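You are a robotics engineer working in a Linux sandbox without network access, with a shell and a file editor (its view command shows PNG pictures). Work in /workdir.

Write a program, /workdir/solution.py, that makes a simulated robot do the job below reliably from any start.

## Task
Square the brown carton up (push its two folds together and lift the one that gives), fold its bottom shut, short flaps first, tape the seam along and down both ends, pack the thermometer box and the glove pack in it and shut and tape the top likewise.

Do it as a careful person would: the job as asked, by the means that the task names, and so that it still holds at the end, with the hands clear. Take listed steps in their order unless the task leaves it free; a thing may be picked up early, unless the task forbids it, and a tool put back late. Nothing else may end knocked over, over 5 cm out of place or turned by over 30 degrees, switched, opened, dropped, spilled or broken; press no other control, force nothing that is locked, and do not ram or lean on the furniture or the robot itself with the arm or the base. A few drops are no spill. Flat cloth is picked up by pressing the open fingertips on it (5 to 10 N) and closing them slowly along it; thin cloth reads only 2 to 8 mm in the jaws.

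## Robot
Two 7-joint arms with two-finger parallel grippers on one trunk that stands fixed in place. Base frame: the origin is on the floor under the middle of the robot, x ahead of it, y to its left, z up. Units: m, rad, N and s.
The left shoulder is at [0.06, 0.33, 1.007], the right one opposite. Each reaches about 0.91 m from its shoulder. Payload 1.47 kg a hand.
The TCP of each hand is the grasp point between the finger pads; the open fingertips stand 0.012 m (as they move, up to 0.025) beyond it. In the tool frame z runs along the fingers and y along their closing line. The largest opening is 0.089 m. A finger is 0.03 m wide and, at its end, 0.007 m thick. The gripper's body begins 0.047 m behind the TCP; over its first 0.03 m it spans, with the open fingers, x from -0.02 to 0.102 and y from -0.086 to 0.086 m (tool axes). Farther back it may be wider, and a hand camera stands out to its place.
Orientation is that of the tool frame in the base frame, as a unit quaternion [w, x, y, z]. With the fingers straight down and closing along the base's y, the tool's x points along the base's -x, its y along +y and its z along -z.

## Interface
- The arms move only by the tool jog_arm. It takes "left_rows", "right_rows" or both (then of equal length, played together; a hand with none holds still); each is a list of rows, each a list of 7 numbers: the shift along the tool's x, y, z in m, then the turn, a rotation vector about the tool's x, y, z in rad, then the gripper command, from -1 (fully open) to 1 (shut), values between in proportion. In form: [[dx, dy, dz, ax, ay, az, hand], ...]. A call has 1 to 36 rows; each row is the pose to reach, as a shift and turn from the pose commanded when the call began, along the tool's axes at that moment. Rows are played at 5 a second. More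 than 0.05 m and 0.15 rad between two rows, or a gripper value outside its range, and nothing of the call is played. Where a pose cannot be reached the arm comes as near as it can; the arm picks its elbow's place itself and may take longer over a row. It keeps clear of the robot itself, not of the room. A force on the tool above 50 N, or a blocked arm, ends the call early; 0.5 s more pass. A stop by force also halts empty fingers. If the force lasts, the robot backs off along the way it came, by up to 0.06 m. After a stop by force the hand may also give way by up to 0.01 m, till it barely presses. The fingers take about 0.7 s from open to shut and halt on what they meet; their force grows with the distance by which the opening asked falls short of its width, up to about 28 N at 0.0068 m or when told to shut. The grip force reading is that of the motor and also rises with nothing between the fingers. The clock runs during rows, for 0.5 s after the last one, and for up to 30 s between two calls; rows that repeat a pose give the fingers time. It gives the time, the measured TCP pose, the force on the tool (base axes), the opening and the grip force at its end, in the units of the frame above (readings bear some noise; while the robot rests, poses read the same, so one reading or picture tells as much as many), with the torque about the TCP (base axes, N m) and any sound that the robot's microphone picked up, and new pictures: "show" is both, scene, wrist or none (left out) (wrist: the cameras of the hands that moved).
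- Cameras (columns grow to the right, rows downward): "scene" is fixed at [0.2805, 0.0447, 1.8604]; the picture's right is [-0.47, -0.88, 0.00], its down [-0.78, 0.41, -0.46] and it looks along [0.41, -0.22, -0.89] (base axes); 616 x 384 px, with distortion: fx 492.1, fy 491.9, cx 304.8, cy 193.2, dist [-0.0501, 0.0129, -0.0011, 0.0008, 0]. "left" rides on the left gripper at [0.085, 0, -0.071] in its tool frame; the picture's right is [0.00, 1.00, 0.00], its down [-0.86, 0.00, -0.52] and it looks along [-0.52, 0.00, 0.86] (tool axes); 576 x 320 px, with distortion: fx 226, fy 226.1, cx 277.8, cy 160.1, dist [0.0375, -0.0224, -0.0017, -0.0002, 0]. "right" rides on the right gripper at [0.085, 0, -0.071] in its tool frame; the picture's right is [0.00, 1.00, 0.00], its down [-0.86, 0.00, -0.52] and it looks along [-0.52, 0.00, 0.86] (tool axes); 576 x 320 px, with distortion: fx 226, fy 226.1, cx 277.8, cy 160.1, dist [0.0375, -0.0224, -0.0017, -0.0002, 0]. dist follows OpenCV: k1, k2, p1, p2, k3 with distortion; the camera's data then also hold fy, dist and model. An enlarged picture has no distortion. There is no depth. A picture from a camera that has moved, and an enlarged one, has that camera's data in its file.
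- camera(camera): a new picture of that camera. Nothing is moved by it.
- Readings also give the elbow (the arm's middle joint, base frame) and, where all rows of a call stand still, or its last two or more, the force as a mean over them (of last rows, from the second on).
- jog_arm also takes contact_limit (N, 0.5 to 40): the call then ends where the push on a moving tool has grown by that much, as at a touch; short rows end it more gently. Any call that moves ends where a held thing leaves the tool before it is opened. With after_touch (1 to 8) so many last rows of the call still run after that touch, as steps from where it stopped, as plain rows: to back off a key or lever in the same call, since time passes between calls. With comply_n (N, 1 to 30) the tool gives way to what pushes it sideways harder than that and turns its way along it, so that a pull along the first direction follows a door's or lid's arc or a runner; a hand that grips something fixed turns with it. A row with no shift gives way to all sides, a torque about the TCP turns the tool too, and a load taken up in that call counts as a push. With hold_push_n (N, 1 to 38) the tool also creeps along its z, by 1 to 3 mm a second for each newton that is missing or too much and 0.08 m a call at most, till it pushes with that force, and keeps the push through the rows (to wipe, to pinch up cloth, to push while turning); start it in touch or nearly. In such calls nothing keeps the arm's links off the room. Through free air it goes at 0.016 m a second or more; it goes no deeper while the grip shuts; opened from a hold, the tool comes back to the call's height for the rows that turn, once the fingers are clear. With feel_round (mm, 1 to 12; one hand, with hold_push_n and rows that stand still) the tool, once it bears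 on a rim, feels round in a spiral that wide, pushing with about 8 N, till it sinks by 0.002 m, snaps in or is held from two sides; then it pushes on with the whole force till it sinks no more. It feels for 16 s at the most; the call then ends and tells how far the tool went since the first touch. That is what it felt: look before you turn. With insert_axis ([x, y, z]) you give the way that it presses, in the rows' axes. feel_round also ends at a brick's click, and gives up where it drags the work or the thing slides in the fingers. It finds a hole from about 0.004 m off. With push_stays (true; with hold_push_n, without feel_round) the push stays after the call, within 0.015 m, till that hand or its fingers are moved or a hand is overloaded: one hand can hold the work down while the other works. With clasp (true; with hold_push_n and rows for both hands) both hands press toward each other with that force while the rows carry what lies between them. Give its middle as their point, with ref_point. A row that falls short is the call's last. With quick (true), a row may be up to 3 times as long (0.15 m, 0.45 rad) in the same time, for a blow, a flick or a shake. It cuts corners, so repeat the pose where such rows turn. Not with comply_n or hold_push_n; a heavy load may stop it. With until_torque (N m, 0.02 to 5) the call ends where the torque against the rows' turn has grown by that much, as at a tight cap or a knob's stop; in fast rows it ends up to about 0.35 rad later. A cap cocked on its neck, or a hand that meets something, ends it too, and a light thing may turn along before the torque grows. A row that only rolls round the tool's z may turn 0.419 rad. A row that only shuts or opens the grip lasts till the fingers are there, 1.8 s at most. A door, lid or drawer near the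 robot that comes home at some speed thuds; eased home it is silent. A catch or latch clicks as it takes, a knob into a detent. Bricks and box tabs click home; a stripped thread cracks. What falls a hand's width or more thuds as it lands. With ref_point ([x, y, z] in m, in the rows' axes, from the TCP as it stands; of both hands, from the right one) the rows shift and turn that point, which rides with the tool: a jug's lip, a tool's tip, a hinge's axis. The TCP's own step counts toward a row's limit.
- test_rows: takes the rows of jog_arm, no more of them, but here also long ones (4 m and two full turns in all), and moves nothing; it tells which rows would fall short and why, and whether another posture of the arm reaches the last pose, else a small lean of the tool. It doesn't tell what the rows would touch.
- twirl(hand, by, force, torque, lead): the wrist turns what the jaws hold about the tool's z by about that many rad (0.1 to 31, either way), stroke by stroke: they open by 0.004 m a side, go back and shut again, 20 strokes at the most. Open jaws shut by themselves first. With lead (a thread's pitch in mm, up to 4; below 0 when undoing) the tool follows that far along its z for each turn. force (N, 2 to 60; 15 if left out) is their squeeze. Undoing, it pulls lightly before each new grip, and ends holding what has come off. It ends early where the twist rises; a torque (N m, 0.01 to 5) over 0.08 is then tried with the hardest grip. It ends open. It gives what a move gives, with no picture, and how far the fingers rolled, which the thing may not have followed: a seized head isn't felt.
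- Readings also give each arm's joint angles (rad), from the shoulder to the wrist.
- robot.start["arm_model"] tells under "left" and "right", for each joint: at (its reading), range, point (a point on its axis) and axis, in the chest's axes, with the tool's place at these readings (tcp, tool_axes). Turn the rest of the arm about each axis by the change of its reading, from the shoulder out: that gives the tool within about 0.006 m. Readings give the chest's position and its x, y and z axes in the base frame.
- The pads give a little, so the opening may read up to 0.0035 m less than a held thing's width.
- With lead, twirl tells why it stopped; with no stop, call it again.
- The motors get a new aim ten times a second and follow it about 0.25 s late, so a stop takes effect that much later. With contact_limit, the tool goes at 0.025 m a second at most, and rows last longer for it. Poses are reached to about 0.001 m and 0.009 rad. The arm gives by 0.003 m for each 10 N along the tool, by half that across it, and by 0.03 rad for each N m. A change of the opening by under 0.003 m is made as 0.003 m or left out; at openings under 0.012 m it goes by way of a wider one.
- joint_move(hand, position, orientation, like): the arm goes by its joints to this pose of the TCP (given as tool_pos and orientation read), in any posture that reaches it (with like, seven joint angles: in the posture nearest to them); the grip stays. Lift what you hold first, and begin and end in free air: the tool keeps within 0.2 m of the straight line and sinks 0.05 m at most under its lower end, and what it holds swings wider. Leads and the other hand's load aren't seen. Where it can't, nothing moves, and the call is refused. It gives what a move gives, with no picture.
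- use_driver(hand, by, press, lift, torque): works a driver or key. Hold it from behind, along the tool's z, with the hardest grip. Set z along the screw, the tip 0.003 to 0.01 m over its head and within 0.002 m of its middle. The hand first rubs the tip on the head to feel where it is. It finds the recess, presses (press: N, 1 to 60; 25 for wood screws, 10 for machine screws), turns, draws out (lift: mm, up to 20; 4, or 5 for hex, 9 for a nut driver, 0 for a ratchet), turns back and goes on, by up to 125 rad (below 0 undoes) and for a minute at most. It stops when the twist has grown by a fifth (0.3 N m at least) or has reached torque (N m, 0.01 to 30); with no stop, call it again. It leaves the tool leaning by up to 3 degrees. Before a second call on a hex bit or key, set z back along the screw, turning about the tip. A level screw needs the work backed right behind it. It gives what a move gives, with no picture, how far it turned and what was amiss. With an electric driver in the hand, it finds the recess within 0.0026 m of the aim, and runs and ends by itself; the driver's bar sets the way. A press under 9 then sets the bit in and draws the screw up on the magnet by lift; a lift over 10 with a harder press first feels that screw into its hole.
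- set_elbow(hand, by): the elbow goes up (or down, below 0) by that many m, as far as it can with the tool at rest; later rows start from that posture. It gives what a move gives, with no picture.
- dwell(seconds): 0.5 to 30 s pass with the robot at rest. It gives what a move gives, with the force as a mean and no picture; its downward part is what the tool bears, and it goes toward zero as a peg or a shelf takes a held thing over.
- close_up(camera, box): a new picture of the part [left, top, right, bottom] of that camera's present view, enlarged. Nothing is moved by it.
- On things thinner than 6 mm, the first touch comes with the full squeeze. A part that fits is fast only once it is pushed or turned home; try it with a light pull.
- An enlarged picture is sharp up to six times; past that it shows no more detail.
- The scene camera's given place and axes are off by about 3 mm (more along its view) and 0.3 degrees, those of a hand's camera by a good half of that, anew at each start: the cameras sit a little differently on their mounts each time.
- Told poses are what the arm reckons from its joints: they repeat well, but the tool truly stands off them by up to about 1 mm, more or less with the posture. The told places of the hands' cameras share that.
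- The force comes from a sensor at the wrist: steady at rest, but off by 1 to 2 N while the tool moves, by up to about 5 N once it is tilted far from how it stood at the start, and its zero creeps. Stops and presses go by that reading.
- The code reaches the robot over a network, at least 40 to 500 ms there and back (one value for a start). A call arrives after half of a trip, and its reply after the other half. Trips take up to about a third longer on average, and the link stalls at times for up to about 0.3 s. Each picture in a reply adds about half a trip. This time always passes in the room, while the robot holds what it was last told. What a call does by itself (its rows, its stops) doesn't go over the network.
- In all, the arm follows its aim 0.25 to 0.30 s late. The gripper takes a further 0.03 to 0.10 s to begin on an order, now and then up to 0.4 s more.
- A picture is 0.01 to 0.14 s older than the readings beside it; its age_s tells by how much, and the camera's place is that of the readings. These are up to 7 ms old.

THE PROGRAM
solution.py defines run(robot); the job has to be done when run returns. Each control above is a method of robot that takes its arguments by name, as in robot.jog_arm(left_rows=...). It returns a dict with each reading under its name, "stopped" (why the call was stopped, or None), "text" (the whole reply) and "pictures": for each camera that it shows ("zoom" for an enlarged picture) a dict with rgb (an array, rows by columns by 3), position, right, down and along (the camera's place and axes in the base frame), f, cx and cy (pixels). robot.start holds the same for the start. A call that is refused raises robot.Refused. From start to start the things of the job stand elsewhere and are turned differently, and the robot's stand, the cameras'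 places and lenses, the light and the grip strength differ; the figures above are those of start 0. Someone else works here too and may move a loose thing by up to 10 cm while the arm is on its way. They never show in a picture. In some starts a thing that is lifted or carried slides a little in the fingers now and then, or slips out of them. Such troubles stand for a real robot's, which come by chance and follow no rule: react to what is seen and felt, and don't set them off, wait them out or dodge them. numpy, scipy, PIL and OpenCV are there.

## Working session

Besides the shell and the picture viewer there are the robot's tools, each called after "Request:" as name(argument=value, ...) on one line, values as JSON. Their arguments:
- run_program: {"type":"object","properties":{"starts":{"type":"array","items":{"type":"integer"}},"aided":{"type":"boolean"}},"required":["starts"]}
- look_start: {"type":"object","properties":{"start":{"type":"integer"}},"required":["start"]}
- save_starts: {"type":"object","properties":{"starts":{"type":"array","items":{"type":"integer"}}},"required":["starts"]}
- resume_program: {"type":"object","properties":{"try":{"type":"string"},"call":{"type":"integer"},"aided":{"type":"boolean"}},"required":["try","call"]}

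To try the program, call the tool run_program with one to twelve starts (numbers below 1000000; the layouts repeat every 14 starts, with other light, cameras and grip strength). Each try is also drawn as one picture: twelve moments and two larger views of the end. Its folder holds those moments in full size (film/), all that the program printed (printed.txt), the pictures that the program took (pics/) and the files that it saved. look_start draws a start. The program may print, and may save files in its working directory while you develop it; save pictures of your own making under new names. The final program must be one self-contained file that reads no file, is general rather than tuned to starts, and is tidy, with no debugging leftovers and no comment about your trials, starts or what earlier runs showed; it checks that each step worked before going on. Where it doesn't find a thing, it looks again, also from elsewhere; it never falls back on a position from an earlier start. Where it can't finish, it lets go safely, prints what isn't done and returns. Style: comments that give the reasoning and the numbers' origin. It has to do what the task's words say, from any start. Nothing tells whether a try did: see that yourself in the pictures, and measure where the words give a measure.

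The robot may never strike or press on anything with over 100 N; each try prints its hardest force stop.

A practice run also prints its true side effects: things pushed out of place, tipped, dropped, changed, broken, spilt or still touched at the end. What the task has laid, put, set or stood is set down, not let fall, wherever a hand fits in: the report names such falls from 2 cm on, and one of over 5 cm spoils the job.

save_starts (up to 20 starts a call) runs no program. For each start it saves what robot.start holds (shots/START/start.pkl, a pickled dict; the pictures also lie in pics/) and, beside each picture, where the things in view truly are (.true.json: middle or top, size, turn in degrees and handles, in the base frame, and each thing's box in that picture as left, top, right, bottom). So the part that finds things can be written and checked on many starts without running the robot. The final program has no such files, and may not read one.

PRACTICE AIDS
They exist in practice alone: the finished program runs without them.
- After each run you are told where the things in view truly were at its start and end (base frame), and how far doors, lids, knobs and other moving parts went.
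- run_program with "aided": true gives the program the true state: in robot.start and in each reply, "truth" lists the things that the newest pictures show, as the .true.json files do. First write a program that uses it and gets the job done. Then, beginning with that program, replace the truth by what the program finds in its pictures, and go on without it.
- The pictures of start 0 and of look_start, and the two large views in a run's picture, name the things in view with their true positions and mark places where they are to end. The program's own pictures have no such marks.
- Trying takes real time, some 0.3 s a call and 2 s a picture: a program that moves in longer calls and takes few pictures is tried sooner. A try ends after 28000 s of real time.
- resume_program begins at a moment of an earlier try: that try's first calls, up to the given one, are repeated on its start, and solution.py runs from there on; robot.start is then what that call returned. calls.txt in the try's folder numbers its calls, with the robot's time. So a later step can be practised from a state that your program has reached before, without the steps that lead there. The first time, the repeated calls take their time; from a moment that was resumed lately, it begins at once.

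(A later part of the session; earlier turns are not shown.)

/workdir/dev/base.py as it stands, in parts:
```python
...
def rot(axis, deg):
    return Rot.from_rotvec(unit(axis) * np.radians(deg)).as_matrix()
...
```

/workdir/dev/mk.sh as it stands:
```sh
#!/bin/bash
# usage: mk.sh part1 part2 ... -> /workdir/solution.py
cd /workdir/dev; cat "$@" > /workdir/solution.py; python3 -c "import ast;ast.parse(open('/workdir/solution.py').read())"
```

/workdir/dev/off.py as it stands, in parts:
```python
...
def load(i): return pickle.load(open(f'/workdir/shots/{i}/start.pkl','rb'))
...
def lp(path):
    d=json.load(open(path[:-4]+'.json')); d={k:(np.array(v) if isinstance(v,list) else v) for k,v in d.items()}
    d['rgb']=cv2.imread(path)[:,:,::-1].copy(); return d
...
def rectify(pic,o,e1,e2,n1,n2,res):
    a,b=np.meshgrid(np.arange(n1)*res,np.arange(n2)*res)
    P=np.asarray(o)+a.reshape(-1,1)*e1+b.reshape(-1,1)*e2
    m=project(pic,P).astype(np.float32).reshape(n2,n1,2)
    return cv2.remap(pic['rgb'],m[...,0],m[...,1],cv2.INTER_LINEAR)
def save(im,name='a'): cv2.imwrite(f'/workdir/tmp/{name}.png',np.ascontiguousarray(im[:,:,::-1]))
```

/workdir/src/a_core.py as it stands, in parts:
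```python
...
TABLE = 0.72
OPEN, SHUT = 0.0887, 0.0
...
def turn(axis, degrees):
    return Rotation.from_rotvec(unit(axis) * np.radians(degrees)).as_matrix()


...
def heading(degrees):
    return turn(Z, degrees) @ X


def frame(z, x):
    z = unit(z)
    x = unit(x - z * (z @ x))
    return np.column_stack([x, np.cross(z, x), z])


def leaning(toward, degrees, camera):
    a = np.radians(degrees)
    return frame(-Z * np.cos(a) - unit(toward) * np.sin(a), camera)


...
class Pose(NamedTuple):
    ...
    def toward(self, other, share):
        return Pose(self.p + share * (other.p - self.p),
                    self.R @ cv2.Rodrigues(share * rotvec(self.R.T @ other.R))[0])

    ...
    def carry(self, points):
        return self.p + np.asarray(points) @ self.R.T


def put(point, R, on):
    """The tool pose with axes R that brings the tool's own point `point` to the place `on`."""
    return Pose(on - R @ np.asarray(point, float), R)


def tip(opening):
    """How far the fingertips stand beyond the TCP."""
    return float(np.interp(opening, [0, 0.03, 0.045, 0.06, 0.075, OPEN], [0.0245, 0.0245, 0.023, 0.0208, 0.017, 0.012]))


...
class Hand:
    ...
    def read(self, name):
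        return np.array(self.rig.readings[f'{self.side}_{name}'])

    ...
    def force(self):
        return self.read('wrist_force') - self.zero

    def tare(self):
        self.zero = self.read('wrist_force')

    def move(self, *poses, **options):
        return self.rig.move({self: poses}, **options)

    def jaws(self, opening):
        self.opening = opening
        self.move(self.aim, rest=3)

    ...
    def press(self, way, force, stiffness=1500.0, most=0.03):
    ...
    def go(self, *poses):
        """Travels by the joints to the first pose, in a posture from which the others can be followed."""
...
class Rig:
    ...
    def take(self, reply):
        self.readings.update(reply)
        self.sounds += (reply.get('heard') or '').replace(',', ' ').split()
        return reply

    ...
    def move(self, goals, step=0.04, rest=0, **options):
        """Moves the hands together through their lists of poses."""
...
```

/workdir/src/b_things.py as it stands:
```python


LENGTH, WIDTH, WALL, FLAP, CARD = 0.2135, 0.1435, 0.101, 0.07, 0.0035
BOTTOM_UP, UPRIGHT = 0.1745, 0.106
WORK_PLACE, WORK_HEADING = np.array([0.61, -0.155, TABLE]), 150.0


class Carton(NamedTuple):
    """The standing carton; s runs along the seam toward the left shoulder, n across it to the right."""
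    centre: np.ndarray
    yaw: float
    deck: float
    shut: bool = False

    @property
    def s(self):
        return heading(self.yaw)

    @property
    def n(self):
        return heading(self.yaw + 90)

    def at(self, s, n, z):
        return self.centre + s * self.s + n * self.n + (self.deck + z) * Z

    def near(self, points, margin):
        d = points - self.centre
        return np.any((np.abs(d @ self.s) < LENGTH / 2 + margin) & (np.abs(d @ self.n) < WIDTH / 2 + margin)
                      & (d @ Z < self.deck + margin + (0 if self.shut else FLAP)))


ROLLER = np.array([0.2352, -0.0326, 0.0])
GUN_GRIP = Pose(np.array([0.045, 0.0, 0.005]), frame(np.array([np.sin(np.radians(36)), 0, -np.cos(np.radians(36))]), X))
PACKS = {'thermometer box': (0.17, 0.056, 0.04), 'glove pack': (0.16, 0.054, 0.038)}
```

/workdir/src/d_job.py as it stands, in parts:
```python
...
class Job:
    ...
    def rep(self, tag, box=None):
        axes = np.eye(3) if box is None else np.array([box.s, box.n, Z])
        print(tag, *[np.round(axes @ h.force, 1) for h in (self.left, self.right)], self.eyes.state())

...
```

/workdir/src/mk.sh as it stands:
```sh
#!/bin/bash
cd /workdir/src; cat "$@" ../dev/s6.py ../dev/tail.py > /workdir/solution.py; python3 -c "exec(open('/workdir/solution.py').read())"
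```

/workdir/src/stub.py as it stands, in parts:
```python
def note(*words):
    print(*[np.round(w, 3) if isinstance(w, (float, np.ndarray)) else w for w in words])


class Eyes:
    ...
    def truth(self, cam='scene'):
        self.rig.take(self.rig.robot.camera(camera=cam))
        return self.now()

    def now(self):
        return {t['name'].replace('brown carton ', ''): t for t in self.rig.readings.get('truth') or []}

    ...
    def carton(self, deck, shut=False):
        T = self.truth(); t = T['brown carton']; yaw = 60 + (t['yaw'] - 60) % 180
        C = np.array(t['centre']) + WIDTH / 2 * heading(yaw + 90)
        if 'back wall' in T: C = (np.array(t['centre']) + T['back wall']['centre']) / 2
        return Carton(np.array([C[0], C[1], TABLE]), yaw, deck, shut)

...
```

Request:
resume_program(try="044_start6", call=289, aided=true)

```text
start 6: the program ran to its end; ended at 722 s after 25 calls; force stops 0; side effects: pc carton back top is still touched; pc carton front top is still touched; pc gun is still touched; picture: runs/046_start6/film.png
truly, at the start (base frame, m): brown carton middle [0.618, -0.161, 0.722], turned -89.0 degrees; thermometer box middle [0.674, 0.044, 0.74], turned -2.0 degrees; brown carton inside top [0.574, -0.162, 0.793], turned -89.0 degrees; glove pack middle [0.681, 0.152, 0.739], turned 1.0 degrees; brown carton back bottom flap middle [0.535, -0.302, 0.731], turned to 0.0 degrees (shut 90.0, open 0.0); brown carton front bottom flap middle [0.532, -0.163, 0.722], turned to 0.0 degrees (shut 90.0, open 0.0); brown carton left bottom flap middle [0.535, -0.127, 0.728], turned to 0.0 degrees (shut 90.0, open 0.0); pleated filter middle [0.65, 0.25, 0.731], turned 180.0 degrees; brown carton back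 wall middle [0.621, -0.301, 0.731], turned to 178.0 degrees (shut 90.0, open 0.0); brown carton left wall middle [0.617, -0.126, 0.728], turned to 2.0 degrees (shut 90.0, open 0.0); pleated filter middle [0.65, 0.335, 0.731], turned 180.0 degrees; filter cover middle [0.745, 0.243, 0.732], turned 180.0 degrees; brown carton left top flap middle [0.7, -0.124, 0.728], turned to 0.0 degrees (shut 90.0, open 0.0)
truly, at the end (base frame, m): brown carton middle [0.622, -0.055, 0.772], turned -17.0 degrees; glove pack middle [0.604, -0.123, 0.786], turned -17.0 degrees; brown carton left top flap middle [0.529, -0.103, 0.819], turned to 89.5 degrees (shut 90.0, open 0.0); brown carton back top flap middle [0.584, -0.156, 0.827], turned to 83.2 degrees (shut 90.0, open 0.0); red tape gun middle [0.752, -0.17, 0.958], turned 51.0 degrees; brown carton front top flap middle [0.612, -0.089, 0.826], turned to 85.1 degrees (shut 90.0, open 0.0); brown carton left wall middle [0.496, -0.091, 0.772], turned to 92.5 degrees (shut 90.0, open 0.0); brown carton back wall middle [0.574, -0.19, 0.772], turned to 87.5 degrees (shut 90.0, open 0.0); brown carton right top flap middle [0.666, -0.142, 0.819], turned to 89.5 degrees (shut 90.0, open 0.0); brown carton back bottom flap middle [0.584, -0.156, 0.722], turned to 90.0 degrees (shut 90.0, open 0.0); brown carton right wall middle [0.7, -0.154, 0.772], turned to 92.5 degrees (shut 90.0, open 0.0); carton leaflet middle [1.048, -0.176, 0.853], turned -94.0 degrees; pleated filter middle [0.65, 0.25, 0.731], turned 180.0 degrees; filter cover middle [0.745, 0.243, 0.732], turned 180.0 degrees
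truly, parts that move: brown carton back bottom flap turns from 90 (shut) to 0 (open) degrees: 0 at the start, 0 to 90 on the way, 90 at the end; brown carton front bottom flap turns from 90 (shut) to 0 (open) degrees: 0 at the start, 0 to 0 on the way, 0 at the end; brown carton left bottom flap turns from 90 (shut) to 0 (open) degrees: 0 at the start, 0 to 0 on the way, 0 at the end; brown carton back wall turns from 90 (shut) to 0 (open) degrees: 178 at the start, 87.5 to 178 on the way, 87.5 at the end; brown carton left wall turns from 90 (shut) to 0 (open) degrees: 2 at the start, 2 to 92.5 on the way, 92.5 at the end; brown carton left top flap turns from 90 (shut) to 0 (open) degrees: 0 at the start, 0 to 90 on the way, 89.5 at the end; brown carton back top flap turns from 90 (shut) to 0 (open) degrees: 89 at the start, 83.2 to 89 on the way, 83.2 at the end; brown carton front top flap turns from 90 (shut) to 0 (open) degrees: 90.3 at the start, 85.1 to 90.3 on the way, 85.1 at the end
free [0. 0.] [-0.11 -0.04 -0.12] 
88 2.5 -0.11 [-6.5  0.2] [-0.21  1.1  -0.43] 
88 -2.5 -0.11 [-4.4 -1. ] [-0.2   0.84 -0.27] 
88 5 -0.11 [-7.  -0.2] [-0.2   1.23 -0.47] 
88 -5 -0.11 [-4.3  0.3] [-0.07  0.8  -0.23] 
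80 0 -0.11 [-5.2 -0.2] [-0.22  0.94 -0.4 ] 
96 0 -0.11 [-5.3 -0.6] [-0.12  0.92 -0.36] 
105 0 -0.11 [-6.3  0. ] [-0.19  0.96 -0.23] 
88 0 -0.1 [-8.6 -0.1] [-0.28  1.51 -0.55] 
relaxed [-1.1 -1.1  6.4] [ 0.1  0.1 -0.4] bT=87 fT=89 lT=90 rT=90 rw=92 F=[0.625, -0.056, 0.772] -18.0 t90
relaxed [-4.6 -0.4] [-0.19  0.81 -0.37] 
touch [-1.8 -0.5] [-0.13  0.29 -0.21] 
press [-5.1 -0.8] [-0.26  0.9  -0.38]
```

```bash
cd /workdir; python3 - <<'E'
exec(open('dev/off.py').read())
s=rot(Z,161.5)@X; n=np.cross(Z,s)
C=(np.array([0.629,-0.058,0.72])+np.array([0.579,-0.192,0.72]))/2
ims=[]
for f,sg in (('400_right',-1),('403_left',1)):
    p=lp(f'runs/044_start6/pics/{f}.png')
    im=rectify(p,C+sg*0.1085*s-0.08*n+0.115*Z,n,-Z,640,500,0.00025)
    im=np.clip(im*2.0,0,255).astype(np.uint8)
    for z in np.arange(0,0.12,0.01): cv2.line(im,(0,int((0.115-z)/0.00025)),(20,int((0.115-z)/0.00025)),(255,255,0),1)
    ims.append(im)
save(np.hstack(ims))
E
```

```text
(no output)
```

View /workdir/tmp/a.png

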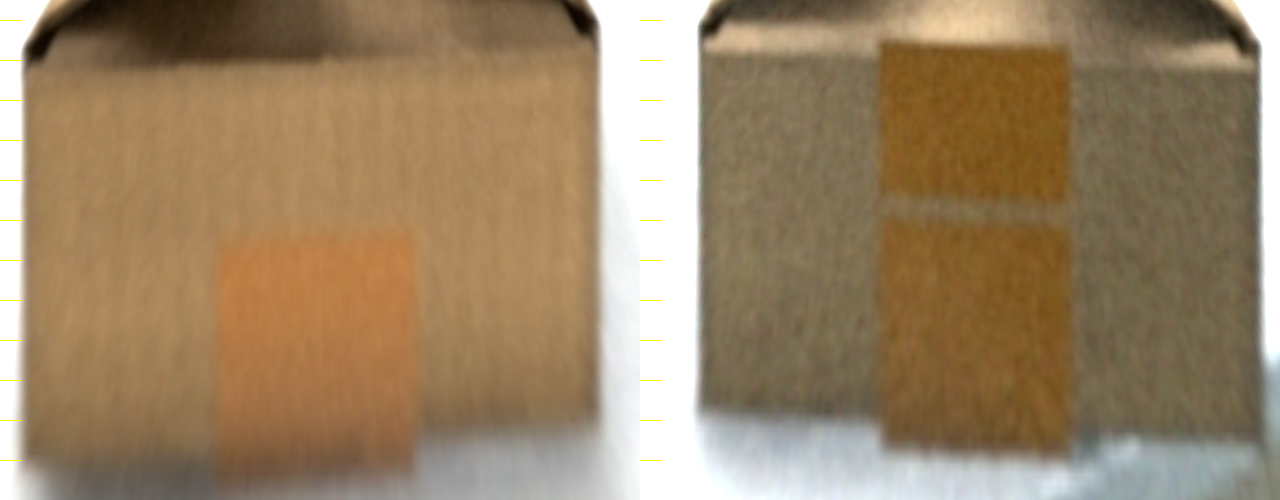

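```bash
cd /workdir/src; cat > t2.py <<'E'
def main(robot):
    j=Job(robot); left,right=j.left,j.right
    box=j.eyes.carton(UPRIGHT,True); s,n=box.s,box.n
    held=GUN_GRIP; end=(LENGTH+CARD)/2+0.012
    def gun(x, z, y=0, tilt=88, yaw=0):
        nose = -s * np.cos(np.radians(tilt)) - Z * np.sin(np.radians(tilt))
        axes = turn(Z,yaw)@np.column_stack([nose, np.cross(n, nose), n])
        return Pose(box.at(x, y, z) + axes @ (held.p - ROLLER), axes @ held.R)
    def heard(tag):
        print(tag, np.round([right.force@s,right.force@n,right.force@Z],1), np.round(right.read('torque')@np.array([s,n,Z]).T,2), ' '.join(j.rig.sounds)); j.rig.sounds=[]
    t = j.eyes.truth('right').get('red tape gun'); P = right.pose
    note((np.array(t['handles'][0]) - P.p) @ P.R, (np.array(t['centre']) - P.p) @ P.R, 'want', -held.p @ held.R, (np.array([.095, .018, 0]) - held.p) @ held.R,t)
    right.move(gun(-end-0.012,-0.03),step=0.005,rest=2); right.tare(); heard('free')
    for y in (0,0.006,-0.006,0.012,-0.012,0.02,-0.02):
        right.move(gun(-end-0.008,-0.03,y),gun(-0.11,-0.03,y),step=0.003,rest=2); heard(f'{y}')
        right.move(gun(-end-0.008,-0.03,y),step=0.005)
E
./mk.sh a_core.py b_things.py stub.py d_job.py t2.py
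```

```text
(no output)
```

Request:
resume_program(try="044_start6", call=289, aided=true)

```text
start 6: the program ran to its end; ended at 697 s after 17 calls; force stops 0; side effects: pc carton back top is still touched; pc carton front top is still touched; pc gun is still touched; picture: runs/047_start6/film.png
truly, at the start (base frame, m): brown carton middle [0.618, -0.161, 0.722], turned -89.0 degrees; thermometer box middle [0.674, 0.044, 0.74], turned -2.0 degrees; brown carton inside top [0.574, -0.162, 0.793], turned -89.0 degrees; glove pack middle [0.681, 0.152, 0.739], turned 1.0 degrees; brown carton back bottom flap middle [0.535, -0.302, 0.731], turned to 0.0 degrees (shut 90.0, open 0.0); brown carton front bottom flap middle [0.532, -0.163, 0.722], turned to 0.0 degrees (shut 90.0, open 0.0); brown carton left bottom flap middle [0.535, -0.127, 0.728], turned to 0.0 degrees (shut 90.0, open 0.0); pleated filter middle [0.65, 0.25, 0.731], turned 180.0 degrees; brown carton back wall middle [0.621, -0.301, 0.731], turned to 178.0 degrees (shut 90.0, open 0.0); brown carton left wall middle [0.617, -0.126, 0.728], turned to 2.0 degrees (shut 90.0, open 0.0); pleated filter middle [0.65, 0.335, 0.731], turned 180.0 degrees; filter cover middle [0.745, 0.243, 0.732], turned 180.0 degrees; brown carton left top flap middle [0.7, -0.124, 0.728], turned to 0.0 degrees (shut 90.0, open 0.0)
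truly, at the end (base frame, m): brown carton middle [0.626, -0.057, 0.772], turned -18.0 degrees; glove pack middle [0.606, -0.124, 0.786], turned -18.0 degrees; brown carton left top flap middle [0.532, -0.103, 0.819], turned to 90.0 degrees (shut 90.0, open 0.0); brown carton back top flap middle [0.585, -0.157, 0.824], turned to 88.9 degrees (shut 90.0, open 0.0); red tape gun middle [0.773, -0.155, 0.937], turned 61.0 degrees; brown carton front top flap middle [0.614, -0.091, 0.823], turned to 90.3 degrees (shut 90.0, open 0.0); brown carton left wall middle [0.499, -0.09, 0.772], turned to 92.5 degrees (shut 90.0, open 0.0); brown carton back wall middle [0.574, -0.191, 0.772], turned to 87.5 degrees (shut 90.0, open 0.0); brown carton right top flap middle [0.668, -0.145, 0.819], turned to 90.0 degrees (shut 90.0, open 0.0); brown carton back bottom flap middle [0.585, -0.157, 0.722], turned to 90.0 degrees (shut 90.0, open 0.0); brown carton right wall middle [0.701, -0.158, 0.772], turned to 92.5 degrees (shut 90.0, open 0.0); carton leaflet middle [1.048, -0.176, 0.853], turned -94.0 degrees; pleated filter middle [0.65, 0.25, 0.731], turned 180.0 degrees; filter cover middle [0.745, 0.243, 0.732], turned 180.0 degrees
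truly, parts that move: brown carton back bottom flap turns from 90 (shut) to 0 (open) degrees: 0 at the start, 0 to 90 on the way, 90 at the end; brown carton front bottom flap turns from 90 (shut) to 0 (open) degrees: 0 at the start, 0 to 0 on the way, 0 at the end; brown carton left bottom flap turns from 90 (shut) to 0 (open) degrees: 0 at the start, 0 to 0 on the way, 0 at the end; brown carton back wall turns from 90 (shut) to 0 (open) degrees: 178 at the start, 87.5 to 178 on the way, 87.5 at the end; brown carton left wall turns from 90 (shut) to 0 (open) degrees: 2 at the start, 2 to 92.5 on the way, 92.5 at the end; brown carton left top flap turns from 90 (shut) to 0 (open) degrees: 0 at the start, 0 to 90 on the way, 90 at the end; brown carton back top flap turns from 90 (shut) to 0 (open) degrees: 89 at the start, 88.9 to 89 on the way, 88.9 at the end; brown carton front top flap turns from 90 (shut) to 0 (open) degrees: 90.3 at the start, 90.3 to 90.3 on the way, 90.3 at the end
[-0.03 -0.   -0.03] [ 0.033 -0.018  0.039] want [-0.039  0.    -0.022] [ 0.038 -0.018  0.033] {'name': 'red tape gun', 'centre': [0.765, -0.171, 0.92], 'size': [0.307, 0.125, 0.058], 'yaw': 62.0, 'tilt': 101, 'foot_top_z': [0.762, 1.078], 'handles': [[0.739, -0.182, 1.011]]}
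free [0. 0. 0.] [-0.17 -0.02 -0.13] 
0 [-5.5 -0.6 -0.1] [-0.17  0.98 -0.42] 
0.006 [-5.5 -0.4 -0.3] [-0.24  0.98 -0.42] 
-0.006 [-5.8  0.2  0.2] [-0.22  0.96 -0.39] 
0.012 [-5.5 -0.2 -0.1] [-0.22  0.95 -0.4 ] 
-0.012 [-5.6 -0.3  0.2] [-0.21  0.98 -0.41] 
0.02 [-5.4 -0.2 -0.1] [-0.22  0.88 -0.35] rip
-0.02 [-5.4  0.3  0.4] [-0.16  1.   -0.42]
```

```bash
cd /workdir; python3 - <<'E'
import cv2,glob,numpy as np
a=cv2.imread('runs/042_start6/pics/354_right.png'); b=cv2.imread(sorted(glob.glob('runs/047_start6/pics/*right.png'))[0])
cv2.imwrite('tmp/a.png',np.hstack([a,b]))
E
```

```text
(no output)
```

View /workdir/tmp/a.png

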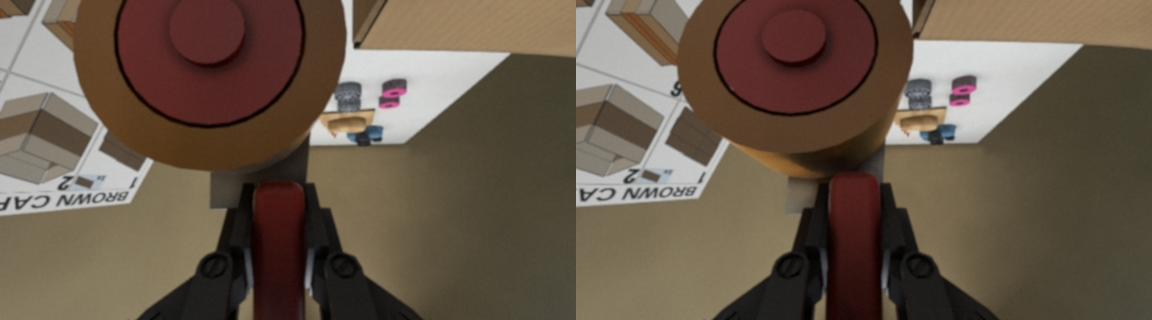

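```bash
cd /workdir
python3 - <<'E'
import cv2,glob,numpy as np
ims=[cv2.resize(cv2.imread(glob.glob(f'shots/{i}/pics/*scene.png')[0]),None,fx=0.65,fy=0.65,interpolation=cv2.INTER_AREA) for i in range(14)]
ims+=[ims[0]*0]*2
cv2.imwrite('tmp/a.png',np.vstack([np.hstack(ims[k:k+4]) for k in range(0,16,4)]))
E
ls shots/0/pics
```

```text
000_left.json
000_left.png
000_left.true.json
000_right.json
000_right.png
000_right.true.json
000_scene.json
000_scene.png
000_scene.true.json
```

View /workdir/tmp/a.png

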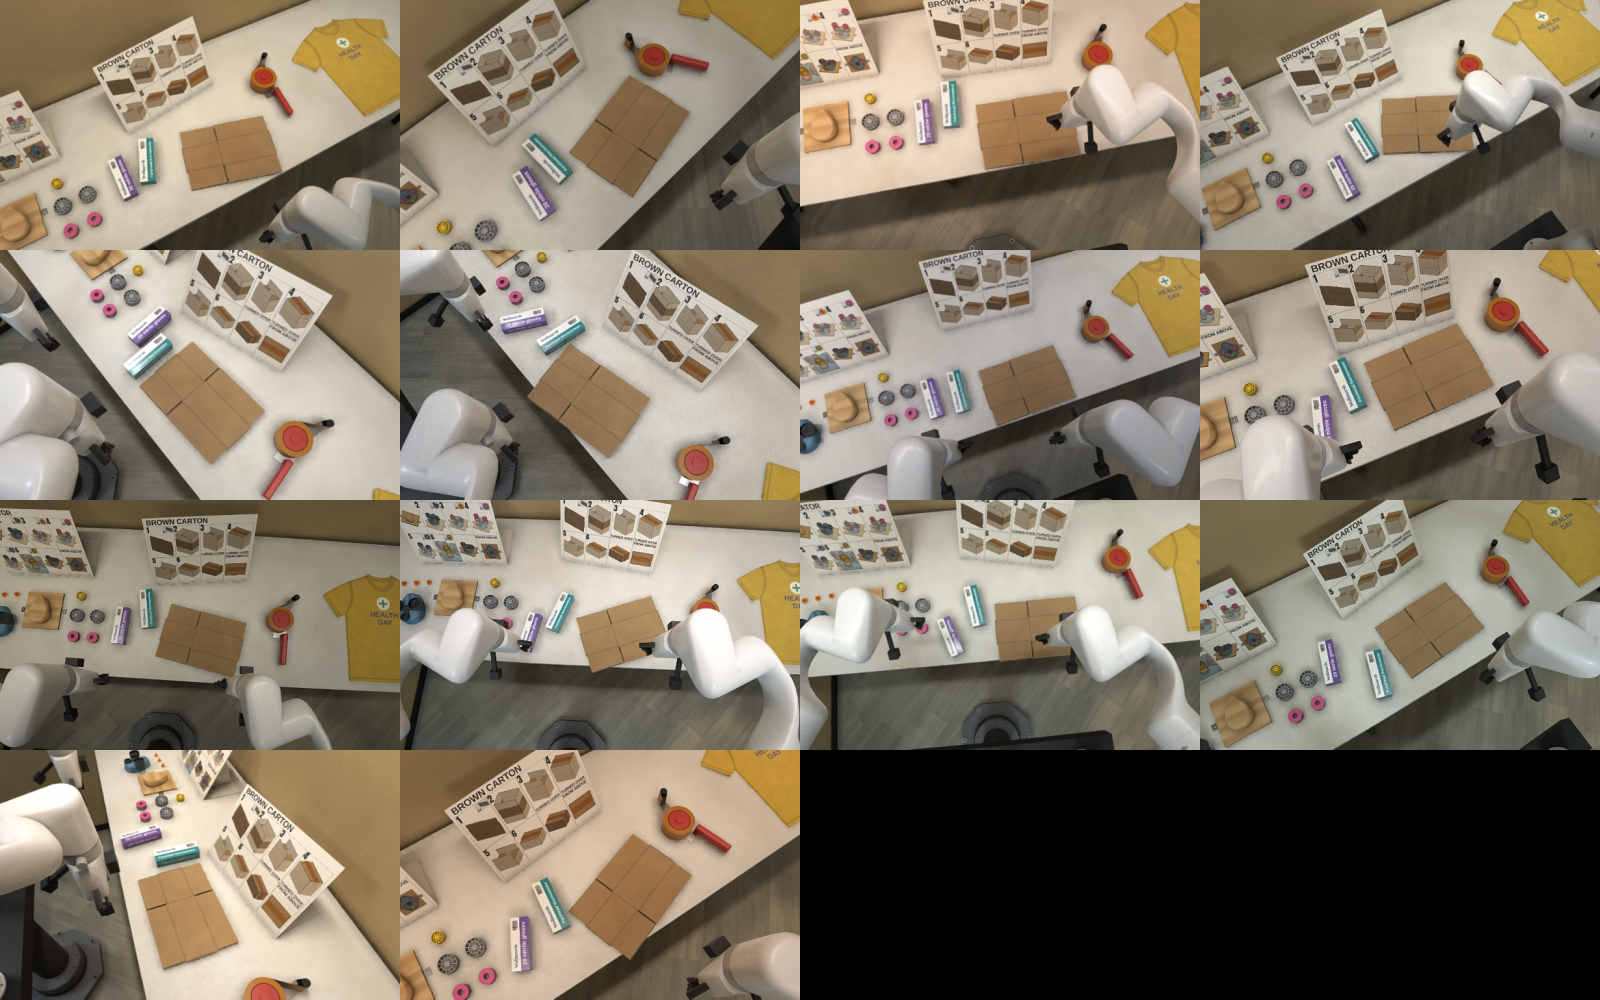

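```bash
cd /workdir; python3 - <<'E'
exec(open('dev/off.py').read())
ims=[]
for i in (1,4,7,12):
    p=lp(f'shots/{i}/pics/000_scene.png'); T={t['name']:t for t in (lambda d:d if isinstance(d,list) else d.get('things',d))(json.load(open(f'shots/{i}/pics/000_scene.true.json')))}
    row=[]
    for nm in ('thermometer box','glove pack'):
        t=T[nm]; a=rot(Z,t['yaw'])@X; b=np.cross(Z,a); c=np.array(t['centre']); c[2]=0.72+t['size'][2]
        im=rectify(p,c-0.11*a+0.06*b,a,-b,440,240,0.0005)
        h=np.array(t['size'][:2])/2/0.0005
        cv2.rectangle(im,(int(220-h[0]),int(120-h[1])),(int(220+h[0]),int(120+h[1])),(255,0,0),1)
        row.append(im); print(i,nm,t['size'],t['yaw'],p['position'].round(2))
    t=T.get('red tape gun'); a=rot(Z,t['yaw'])@X; b=np.cross(Z,a); c=np.array(t['handles'][0]); c[2]=0.775
    row.append(rectify(p,c-0.08*a+0.11*b,a,-b,480,240,0.00075))
    ims.append(np.hstack(row))
save(np.vstack(ims))
for i in range(14):
    for cam in ('scene','right'):
        d=json.load(open(f'shots/{i}/pics/000_{cam}.true.json')); d=d if isinstance(d,list) else d.get('things',d)
        g=[t for t in d if t['name']=='red tape gun']
        if g: print(i,g[0]['handles'],g[0]['yaw']); break
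E
cat dev/gun.py | head -8
```

```text
1 thermometer box [0.17, 0.056, 0.04] 3.0 [0.48 0.04 1.69]
1 glove pack [0.16, 0.054, 0.038] -7.0 [0.48 0.04 1.69]
BETA = np.radians(45)
G_TCP = np.array([0.035, 0, -0.004])
G_R = frame([np.sin(BETA), 0, -np.cos(BETA)], x=X)   # tool axes in gun frame
ROLLER = np.array([0.2352, -0.0326, 0.0])
def gun_R(s, theta):
    th = np.radians(theta); a = -(s*np.cos(th) + Z*np.sin(th)); c = -np.cross(s, Z)
    return np.column_stack([a, np.cross(c, a), c])
def gun_pose(p, s, theta):Traceback (most recent call last):
  File "<stdin>", line 12, in <module>
TypeError: 'NoneType' object is not subscriptable
```

View /workdir/tmp/a.png

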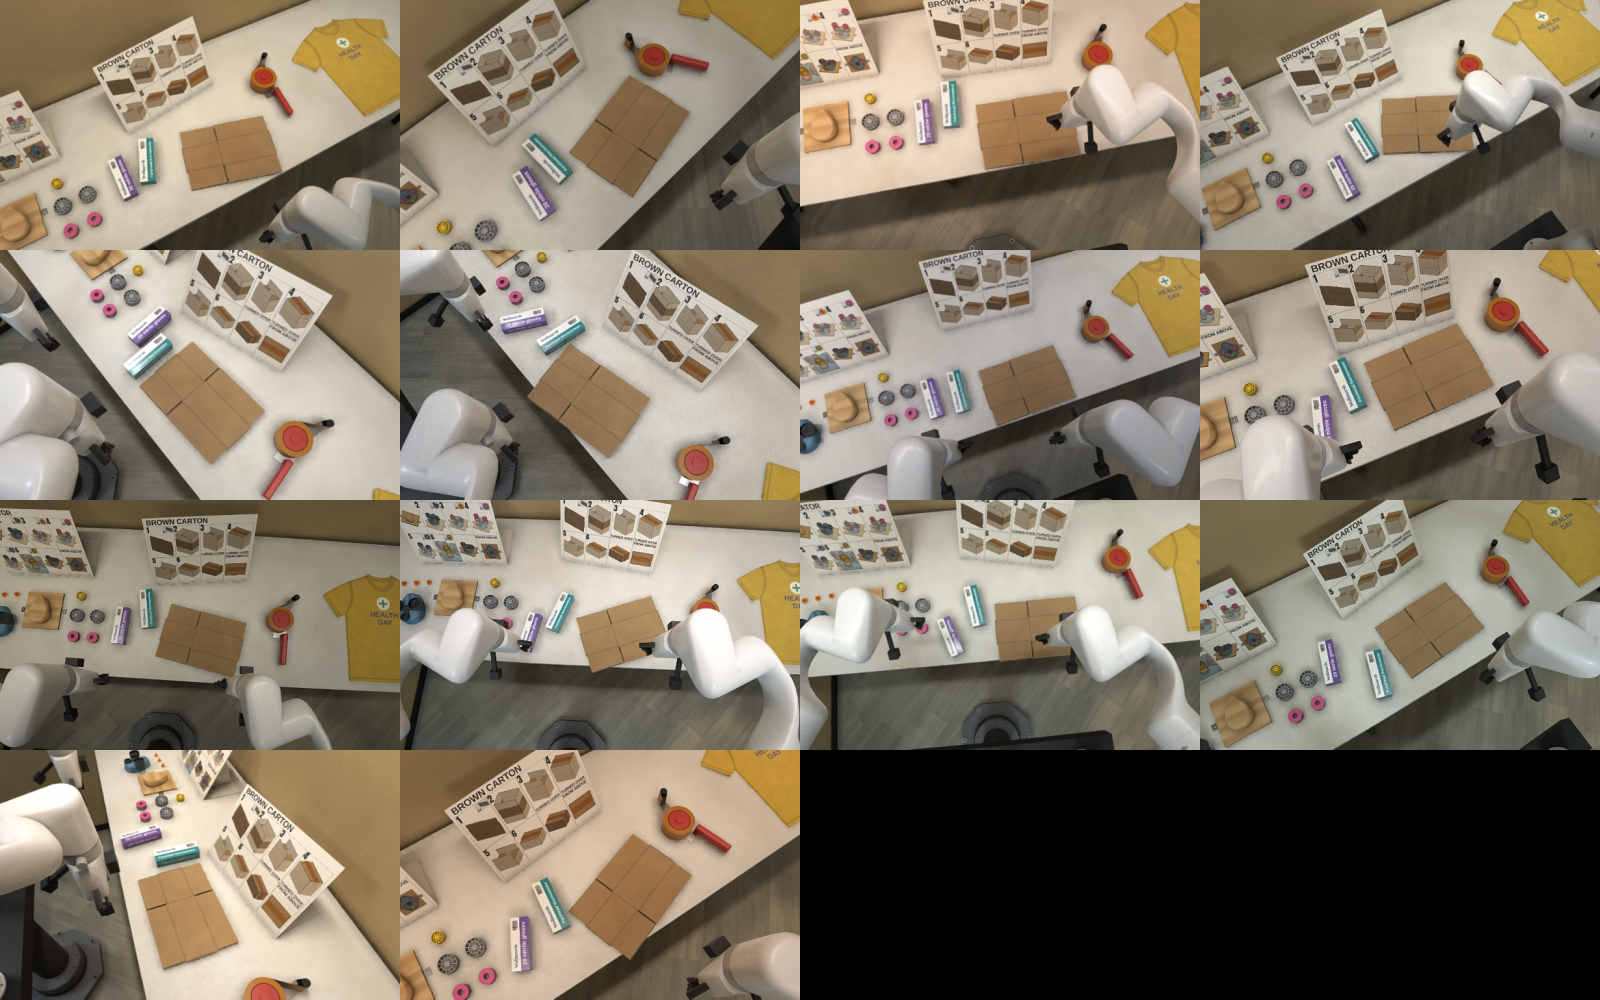

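```bash
cd /workdir/src; python3 - <<'E'
import json
for i in range(14):
    out=f'{i} '
    seen={}
    for cam in ('scene','right','left'):
        d=json.load(open(f'../shots/{i}/pics/000_{cam}.true.json')); d=d if isinstance(d,list) else d.get('things',d)
        for t in d: seen[t['name']]=t
    for nm in ('brown carton','thermometer box','glove pack','red tape gun'):
        t=seen.get(nm); out+= ' | -' if not t else f" | {(t.get('handles') or [t['centre']])[0][:2]} {t['yaw']:.0f}"
    print(out)
E
sed -i 's/np.sin(np.radians(36)), 0, -np.cos(np.radians(36))/np.sin(np.radians(43)), 0, -np.cos(np.radians(43))/' b_things.py
cat > t2.py <<'E'
import pickle
def main(robot):
    j=Job(robot); L,R=j.left,j.right; rig=j.rig; log=[]
    def snap(cam,tag):
        r=rig.take(robot.camera(camera=cam)); log.append((tag,cam,{k:v for k,v in rig.readings.items() if k not in('arm_model',)})); pickle.dump(log,open('log.pkl','wb')); return j.eyes.now()
    L.opening=R.opening=OPEN
    L.go(L.home); R.go(R.home); T=snap('scene','home')
    R.go(Pose(np.array([0.50,-0.25,1.10]),leaning(-X,10,-X))); T.update(snap('right','flat'))
    t=T['brown carton']; u=heading(t['yaw']); M=np.array(t['centre'])+0.07*u; M[2]=TABLE+0.007
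    P=put((0,0,tip(OPEN)),frame(-Z,np.cross(u,Z)),M)
    G=put((0,0,tip(OPEN)),frame(-Z,-X),np.array([0.605,-0.25,M[2]]))
    R.go(P+0.08*Z,P,G); R.move(P+0.008*Z,rest=2); R.tare(); R.press(-Z,12,2200); dz=R.aim.p[2]-P.p[2]; j.rep(f'press {dz:.4f} {R.width}')
    R.move(R.aim.toward(G+dz*Z,0.5),step=0.008); j.rep('half')
    R.move(G+dz*Z,step=0.008,rest=1); j.rep('there'); R.move(G+0.03*Z,step=0.01)
    R.go(Pose(np.array([0.50,-0.25,1.10]),leaning(-X,10,-X))); snap('right','flat'); j.rep('after')
    L.go(Pose(np.array([0.55,0.1,1.08]),leaning(-X,10,-X))); T.update(snap('left','packs'))
    for name,(l,w,h) in PACKS.items():
        t=T[name]; a=heading(t['yaw']); grip=put((0,0,tip(w)),leaning(-a,26,a),np.array([*t['centre'][:2],TABLE+h-0.01]))
        L.go(grip+0.11*Z); snap('left',name)
    L.go(L.home)
    R.go(Pose(np.array([0.55,-0.6,1.08]),leaning(-X,10,-X))); T.update(snap('right','gun'))
    t=T['red tape gun']; lies=Pose(np.array(t['handles'][0]), turn(Z, t['yaw']))
    grip = Pose(lies.carry(GUN_GRIP.p), lies.R @ GUN_GRIP.R); R.opening=0.07
    R.go(grip+0.13*Z,grip); snap('right','gun hover')
    R.move(grip+0.05*Z,grip,step=0.02); R.jaws(SHUT); snap('right','held')
    def inhand(tag):
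        t=snap('right',tag)['red tape gun']; P=R.pose
        note(tag,(np.array(t['handles'][0]) - P.p) @ P.R, (np.array(t['centre']) - P.p) @ P.R, 'want', -GUN_GRIP.p @ GUN_GRIP.R, (np.array([.095, .018, 0]) - GUN_GRIP.p) @ GUN_GRIP.R,t['tilt'])
    R.move(grip+0.15*Z,step=0.02,rest=2); inhand('held')
    R.move(grip+0.2*Z,grip+0.12*Z,grip+0.2*Z,grip+0.12*Z,step=0.049,rest=2); inhand('held')
    R.jaws(0.0195); inhand('held')
E
./mk.sh a_core.py b_things.py stub.py d_job.py t2.py
```

```text
0  | - | [0.76, 0.0] -21 | [0.741, 0.105] 0 | -
1  | [0.667, -0.218] -78 | [0.79, -0.027] 3 | [0.735, 0.07] -7 | -
2  | - | [0.753, 0.037] -5 | [0.705, 0.139] -2 | -
3  | [0.701, -0.203] -117 | [0.724, -0.011] 2 | [0.624, 0.112] 0 | -
4  | [0.687, -0.147] -87 | [0.649, 0.009] 4 | [0.721, 0.098] 6 | -
5  | [0.641, -0.154] -77 | [0.73, 0.013] -6 | [0.664, 0.148] -27 | -
6  | [0.618, -0.161] -89 | [0.674, 0.044] -2 | [0.681, 0.152] 1 | -
7  | [0.67, -0.139] -87 | [0.728, 0.04] 4 | [0.642, 0.145] -11 | -
8  | [0.686, -0.155] -102 | [0.79, 0.02] 9 | [0.709, 0.128] -3 | [0.641, -0.571] -5
9  | [0.66, -0.183] -70 | [0.758, 0.021] -20 | [0.666, 0.14] -11 | -
10  | [0.604, -0.16] -90 | [0.718, 0.023] 9 | [0.602, 0.13] 18 | -
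11  | - | [0.63, 0.018] -16 | [0.759, 0.149] -15 | -
12  | [0.673, -0.177] -89 | [0.717, -0.015] -2 | [0.607, 0.127] 5 | -
13  | [0.661, -0.192] -71 | [0.783, -0.018] -6 | [0.729, 0.118] -26 | -
```

Request:
run_program(starts=[13,4], aided=true)

```text
start 13: the program ran to its end; ended at 40 s after 13 calls; force stops 0; side effects: none; picture: runs/048_start13/film.png
truly, at the start (base frame, m): brown carton middle [0.661, -0.192, 0.722], turned -71.0 degrees; thermometer box middle [0.783, -0.018, 0.74], turned -6.0 degrees; brown carton inside top [0.619, -0.207, 0.793], turned -71.0 degrees; glove pack middle [0.729, 0.118, 0.739], turned -26.0 degrees; brown carton left bottom flap middle [0.572, -0.186, 0.728], turned to 0.0 degrees (shut 90.0, open 0.0); brown carton front bottom flap middle [0.579, -0.22, 0.722], turned to 0.0 degrees (shut 90.0, open 0.0); brown carton back bottom flap middle [0.625, -0.352, 0.731], turned to 0.0 degrees (shut 90.0, open 0.0); brown carton left wall middle [0.649, -0.159, 0.728], turned to 2.0 degrees (shut 90.0, open 0.0); pleated filter middle [0.7, 0.25, 0.731], turned 180.0 degrees; brown carton back wall middle [0.707, -0.324, 0.731], turned to 178.0 degrees (shut 90.0, open 0.0)
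truly, at the end (base frame, m): brown carton middle [0.609, -0.18, 0.722], turned -87.0 degrees; thermometer box middle [0.783, -0.018, 0.74], turned -6.0 degrees; brown carton inside top [0.564, -0.183, 0.793], turned -87.0 degrees; glove pack middle [0.729, 0.118, 0.739], turned -26.0 degrees; brown carton back wall middle [0.615, -0.32, 0.731], turned to 178.0 degrees (shut 90.0, open 0.0); brown carton left wall middle [0.607, -0.145, 0.728], turned to 2.0 degrees (shut 90.0, open 0.0); brown carton back bottom flap middle [0.529, -0.324, 0.731], turned to 0.0 degrees (shut 90.0, open 0.0); brown carton front bottom flap middle [0.523, -0.185, 0.722], turned to 0.1 degrees (shut 90.0, open 0.0); brown carton back top flap middle [0.702, -0.316, 0.731], turned to 0.0 degrees (shut 90.0, open 0.0); brown carton front top flap middle [0.695, -0.176, 0.722], turned to 0.0 degrees (shut 90.0, open 0.0); brown carton left bottom flap middle [0.525, -0.149, 0.728], turned to 0.0 degrees (shut 90.0, open 0.0); brown carton left top flap middle [0.689, -0.142, 0.728], turned to 0.0 degrees (shut 90.0, open 0.0); red tape gun middle [0.767, -0.547, 0.749], turned 19.0 degrees
truly, parts that move: brown carton left bottom flap turns from 90 (shut) to 0 (open) degrees: 0 at the start, 0 to 0 on the way, 0 at the end; brown carton front bottom flap turns from 90 (shut) to 0 (open) degrees: 0 at the start, 0 to 0.1 on the way, 0.1 at the end; brown carton back bottom flap turns from 90 (shut) to 0 (open) degrees: 0 at the start, 0 to 0 on the way, 0 at the end; brown carton left wall turns from 90 (shut) to 0 (open) degrees: 2 at the start, 2 to 2 on the way, 2 at the end; brown carton back wall turns from 90 (shut) to 0 (open) degrees: 178 at the start, 178 to 178 on the way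, 178 at the end; brown carton back top flap turns from 90 (shut) to 0 (open) degrees: 0 at the start, 0 to 0 on the way, 0 at the end; brown carton front top flap turns from 90 (shut) to 0 (open) degrees: 0 at the start, 0 to 0 on the way, 0 at the end; brown carton left top flap turns from 90 (shut) to 0 (open) degrees: 0 at the start, 0 to 0 on the way, 0 at the end
press -0.0025 0.0892 [-0.2 -0.1  0.2] [-4.3 -0.3 11.5] F=[0.663, -0.192, 0.722] -71.0 t0
half [0.  0.2 0.2] [ 3.6 -0.1  8.4] F=[0.639, -0.186, 0.722] -79.0 t0
there [ 0.2 -0.1  0.1] [ 3.1 -0.2  8.8] F=[0.611, -0.181, 0.722] -87.0 t0
EXC Trouble('the right hand has no free way') [('run', 682), ('main', 661), ('go', 239)]

start 4: the program ran to its end; ended at 95 s after 38 calls; force stops 0; side effects: pc gun is still touched; picture: runs/048_start4/film.png
truly, at the start (base frame, m): brown carton middle [0.687, -0.147, 0.722], turned -87.0 degrees; thermometer box middle [0.649, 0.009, 0.74], turned 4.0 degrees; brown carton inside top [0.642, -0.149, 0.793], turned -87.0 degrees; glove pack middle [0.721, 0.098, 0.739], turned 6.0 degrees; pleated filter middle [0.65, 0.25, 0.731], turned 180.0 degrees; brown carton front bottom flap middle [0.601, -0.151, 0.722], turned to 0.0 degrees (shut 90.0, open 0.0); brown carton left bottom flap middle [0.603, -0.116, 0.728], turned to 0.0 degrees (shut 90.0, open 0.0); brown carton back bottom flap middle [0.607, -0.291, 0.731], turned to 0.0 degrees (shut 90.0, open 0.0); pleated filter middle [0.65, 0.335, 0.731], turned 180.0 degrees; filter cover middle [0.745, 0.243, 0.732], turned 180.0 degrees; brown carton left wall middle [0.685, -0.112, 0.728], turned to 2.0 degrees (shut 90.0, open 0.0); brown carton back wall middle [0.694,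 -0.286, 0.731], turned to 178.0 degrees (shut 90.0, open 0.0); filter cover middle [0.745, 0.335, 0.732], turned 180.0 degrees
truly, at the end (base frame, m): thermometer box middle [0.649, 0.009, 0.74], turned 4.0 degrees; brown carton inside top [0.568, -0.175, 0.793], turned -90.0 degrees; glove pack middle [0.721, 0.098, 0.739], turned 6.0 degrees; red tape gun middle [0.783, -0.517, 0.866], turned 11.0 degrees; brown carton right top flap middle [0.696, -0.349, 0.724], turned to -0.0 degrees (shut 90.0, open 0.0); brown carton back top flap middle [0.699, -0.314, 0.731], turned to 0.0 degrees (shut 90.0, open 0.0); brown carton right wall middle [0.613, -0.35, 0.724], turned to 2.0 degrees (shut 90.0, open 0.0); brown carton back wall middle [0.613, -0.314, 0.731], turned to 178.0 degrees (shut 90.0, open 0.0); brown carton back bottom flap middle [0.527, -0.315, 0.731], turned to 0.0 degrees (shut 90.0, open 0.0); brown carton front top flap middle [0.699, -0.174, 0.722], turned to 0.0 degrees (shut 90.0, open 0.0); brown carton left top flap middle [0.695, -0.139, 0.728], turned to 0.0 degrees (shut 90.0, open 0.0); brown carton left wall middle [0.613, -0.139, 0.728], turned to 2.0 degrees (shut 90.0, open 0.0)
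truly, parts that move: brown carton front bottom flap turns from 90 (shut) to 0 (open) degrees: 0 at the start, 0 to 0.1 on the way, 0.1 at the end; brown carton left bottom flap turns from 90 (shut) to 0 (open) degrees: 0 at the start, 0 to 0 on the way, 0 at the end; brown carton back bottom flap turns from 90 (shut) to 0 (open) degrees: 0 at the start, 0 to 0 on the way, 0 at the end; brown carton left wall turns from 90 (shut) to 0 (open) degrees: 2 at the start, 2 to 2 on the way, 2 at the end; brown carton back wall turns from 90 (shut) to 0 (open) degrees: 178 at the start, 178 to 178 on the way, 178 at the end; brown carton back top flap turns from 90 (shut) to 0 (open) degrees: 0 at the start, 0 to 0 on the way, 0 at the end; brown carton front top flap turns from 90 (shut) to 0 (open) degrees: 0 at the start, 0 to 0 on the way, 0 at the end; brown carton left top flap turns from 90 (shut) to 0 (open) degrees: 0 at the start, 0 to 0 on the way, 0 at the end
press -0.0037 0.0893 [0.5 0.  0. ] [-5.  -1.2 11.7] F=[0.689, -0.146, 0.722] -87.0 t0
half [ 0.5 -0.2  0. ] [2.4 0.9 8. ] F=[0.654, -0.159, 0.722] -89.0 t0
there [ 0.5 -0.1  0. ] [3.  1.2 9.4] F=[0.616, -0.174, 0.722] -90.0 t0
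after [ 0.6 -0.2  0.1] [-0.3 -0.4 -0.3] F=[0.613, -0.174, 0.722] -90.0 t0
held [-0.034 -0.001 -0.028] [ 0.031 -0.018  0.038] want [-0.036  0.    -0.027] [ 0.033 -0.018  0.038] 3
held [-0.032 -0.001 -0.03 ] [ 0.031 -0.018  0.041] want [-0.036  0.    -0.027] [ 0.033 -0.018  0.038] 6
held [-0.031 -0.    -0.029] [ 0.031 -0.017  0.041] want [-0.036  0.    -0.027] [ 0.033 -0.018  0.038] 5
```

```bash
cd /workdir; ls runs/048_start4; python3 - <<'E'
import pickle,cv2,numpy as np
log=pickle.load(open('runs/048_start4/log.pkl','rb'))
print([(t,c) for t,c,r in log]); print({k:(v.shape if hasattr(v,'shape') else v) for k,v in log[1][2]['pictures']['right'].items()})
ims=[log[k][2]['pictures'][log[k][1]]['rgb'] for k in (2,3,4,5,6,7,8,10,9)]
cv2.imwrite('tmp/a.png',np.vstack([np.hstack(ims[k:k+3]) for k in (0,3,6)])[:,:,::-1])
E
```

```text
calls.txt
film
film.png
log.pkl
pics
printed.txt
solution.py
[('home', 'scene'), ('flat', 'right'), ('flat', 'right'), ('packs', 'left'), ('thermometer box', 'left'), ('glove pack', 'left'), ('gun', 'right'), ('gun hover', 'right'), ('held', 'right'), ('held', 'right'), ('held', 'right'), ('held', 'right')]
{'position': (3,), 'right': (3,), 'down': (3,), 'along': (3,), 'f': 226.0, 'cx': 277.8, 'cy': 160.1, 'fy': 226.1, 'dist': (5,), 'model': 'radial', 'age_s': 0.04, 'rgb': (320, 576, 3)}
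```

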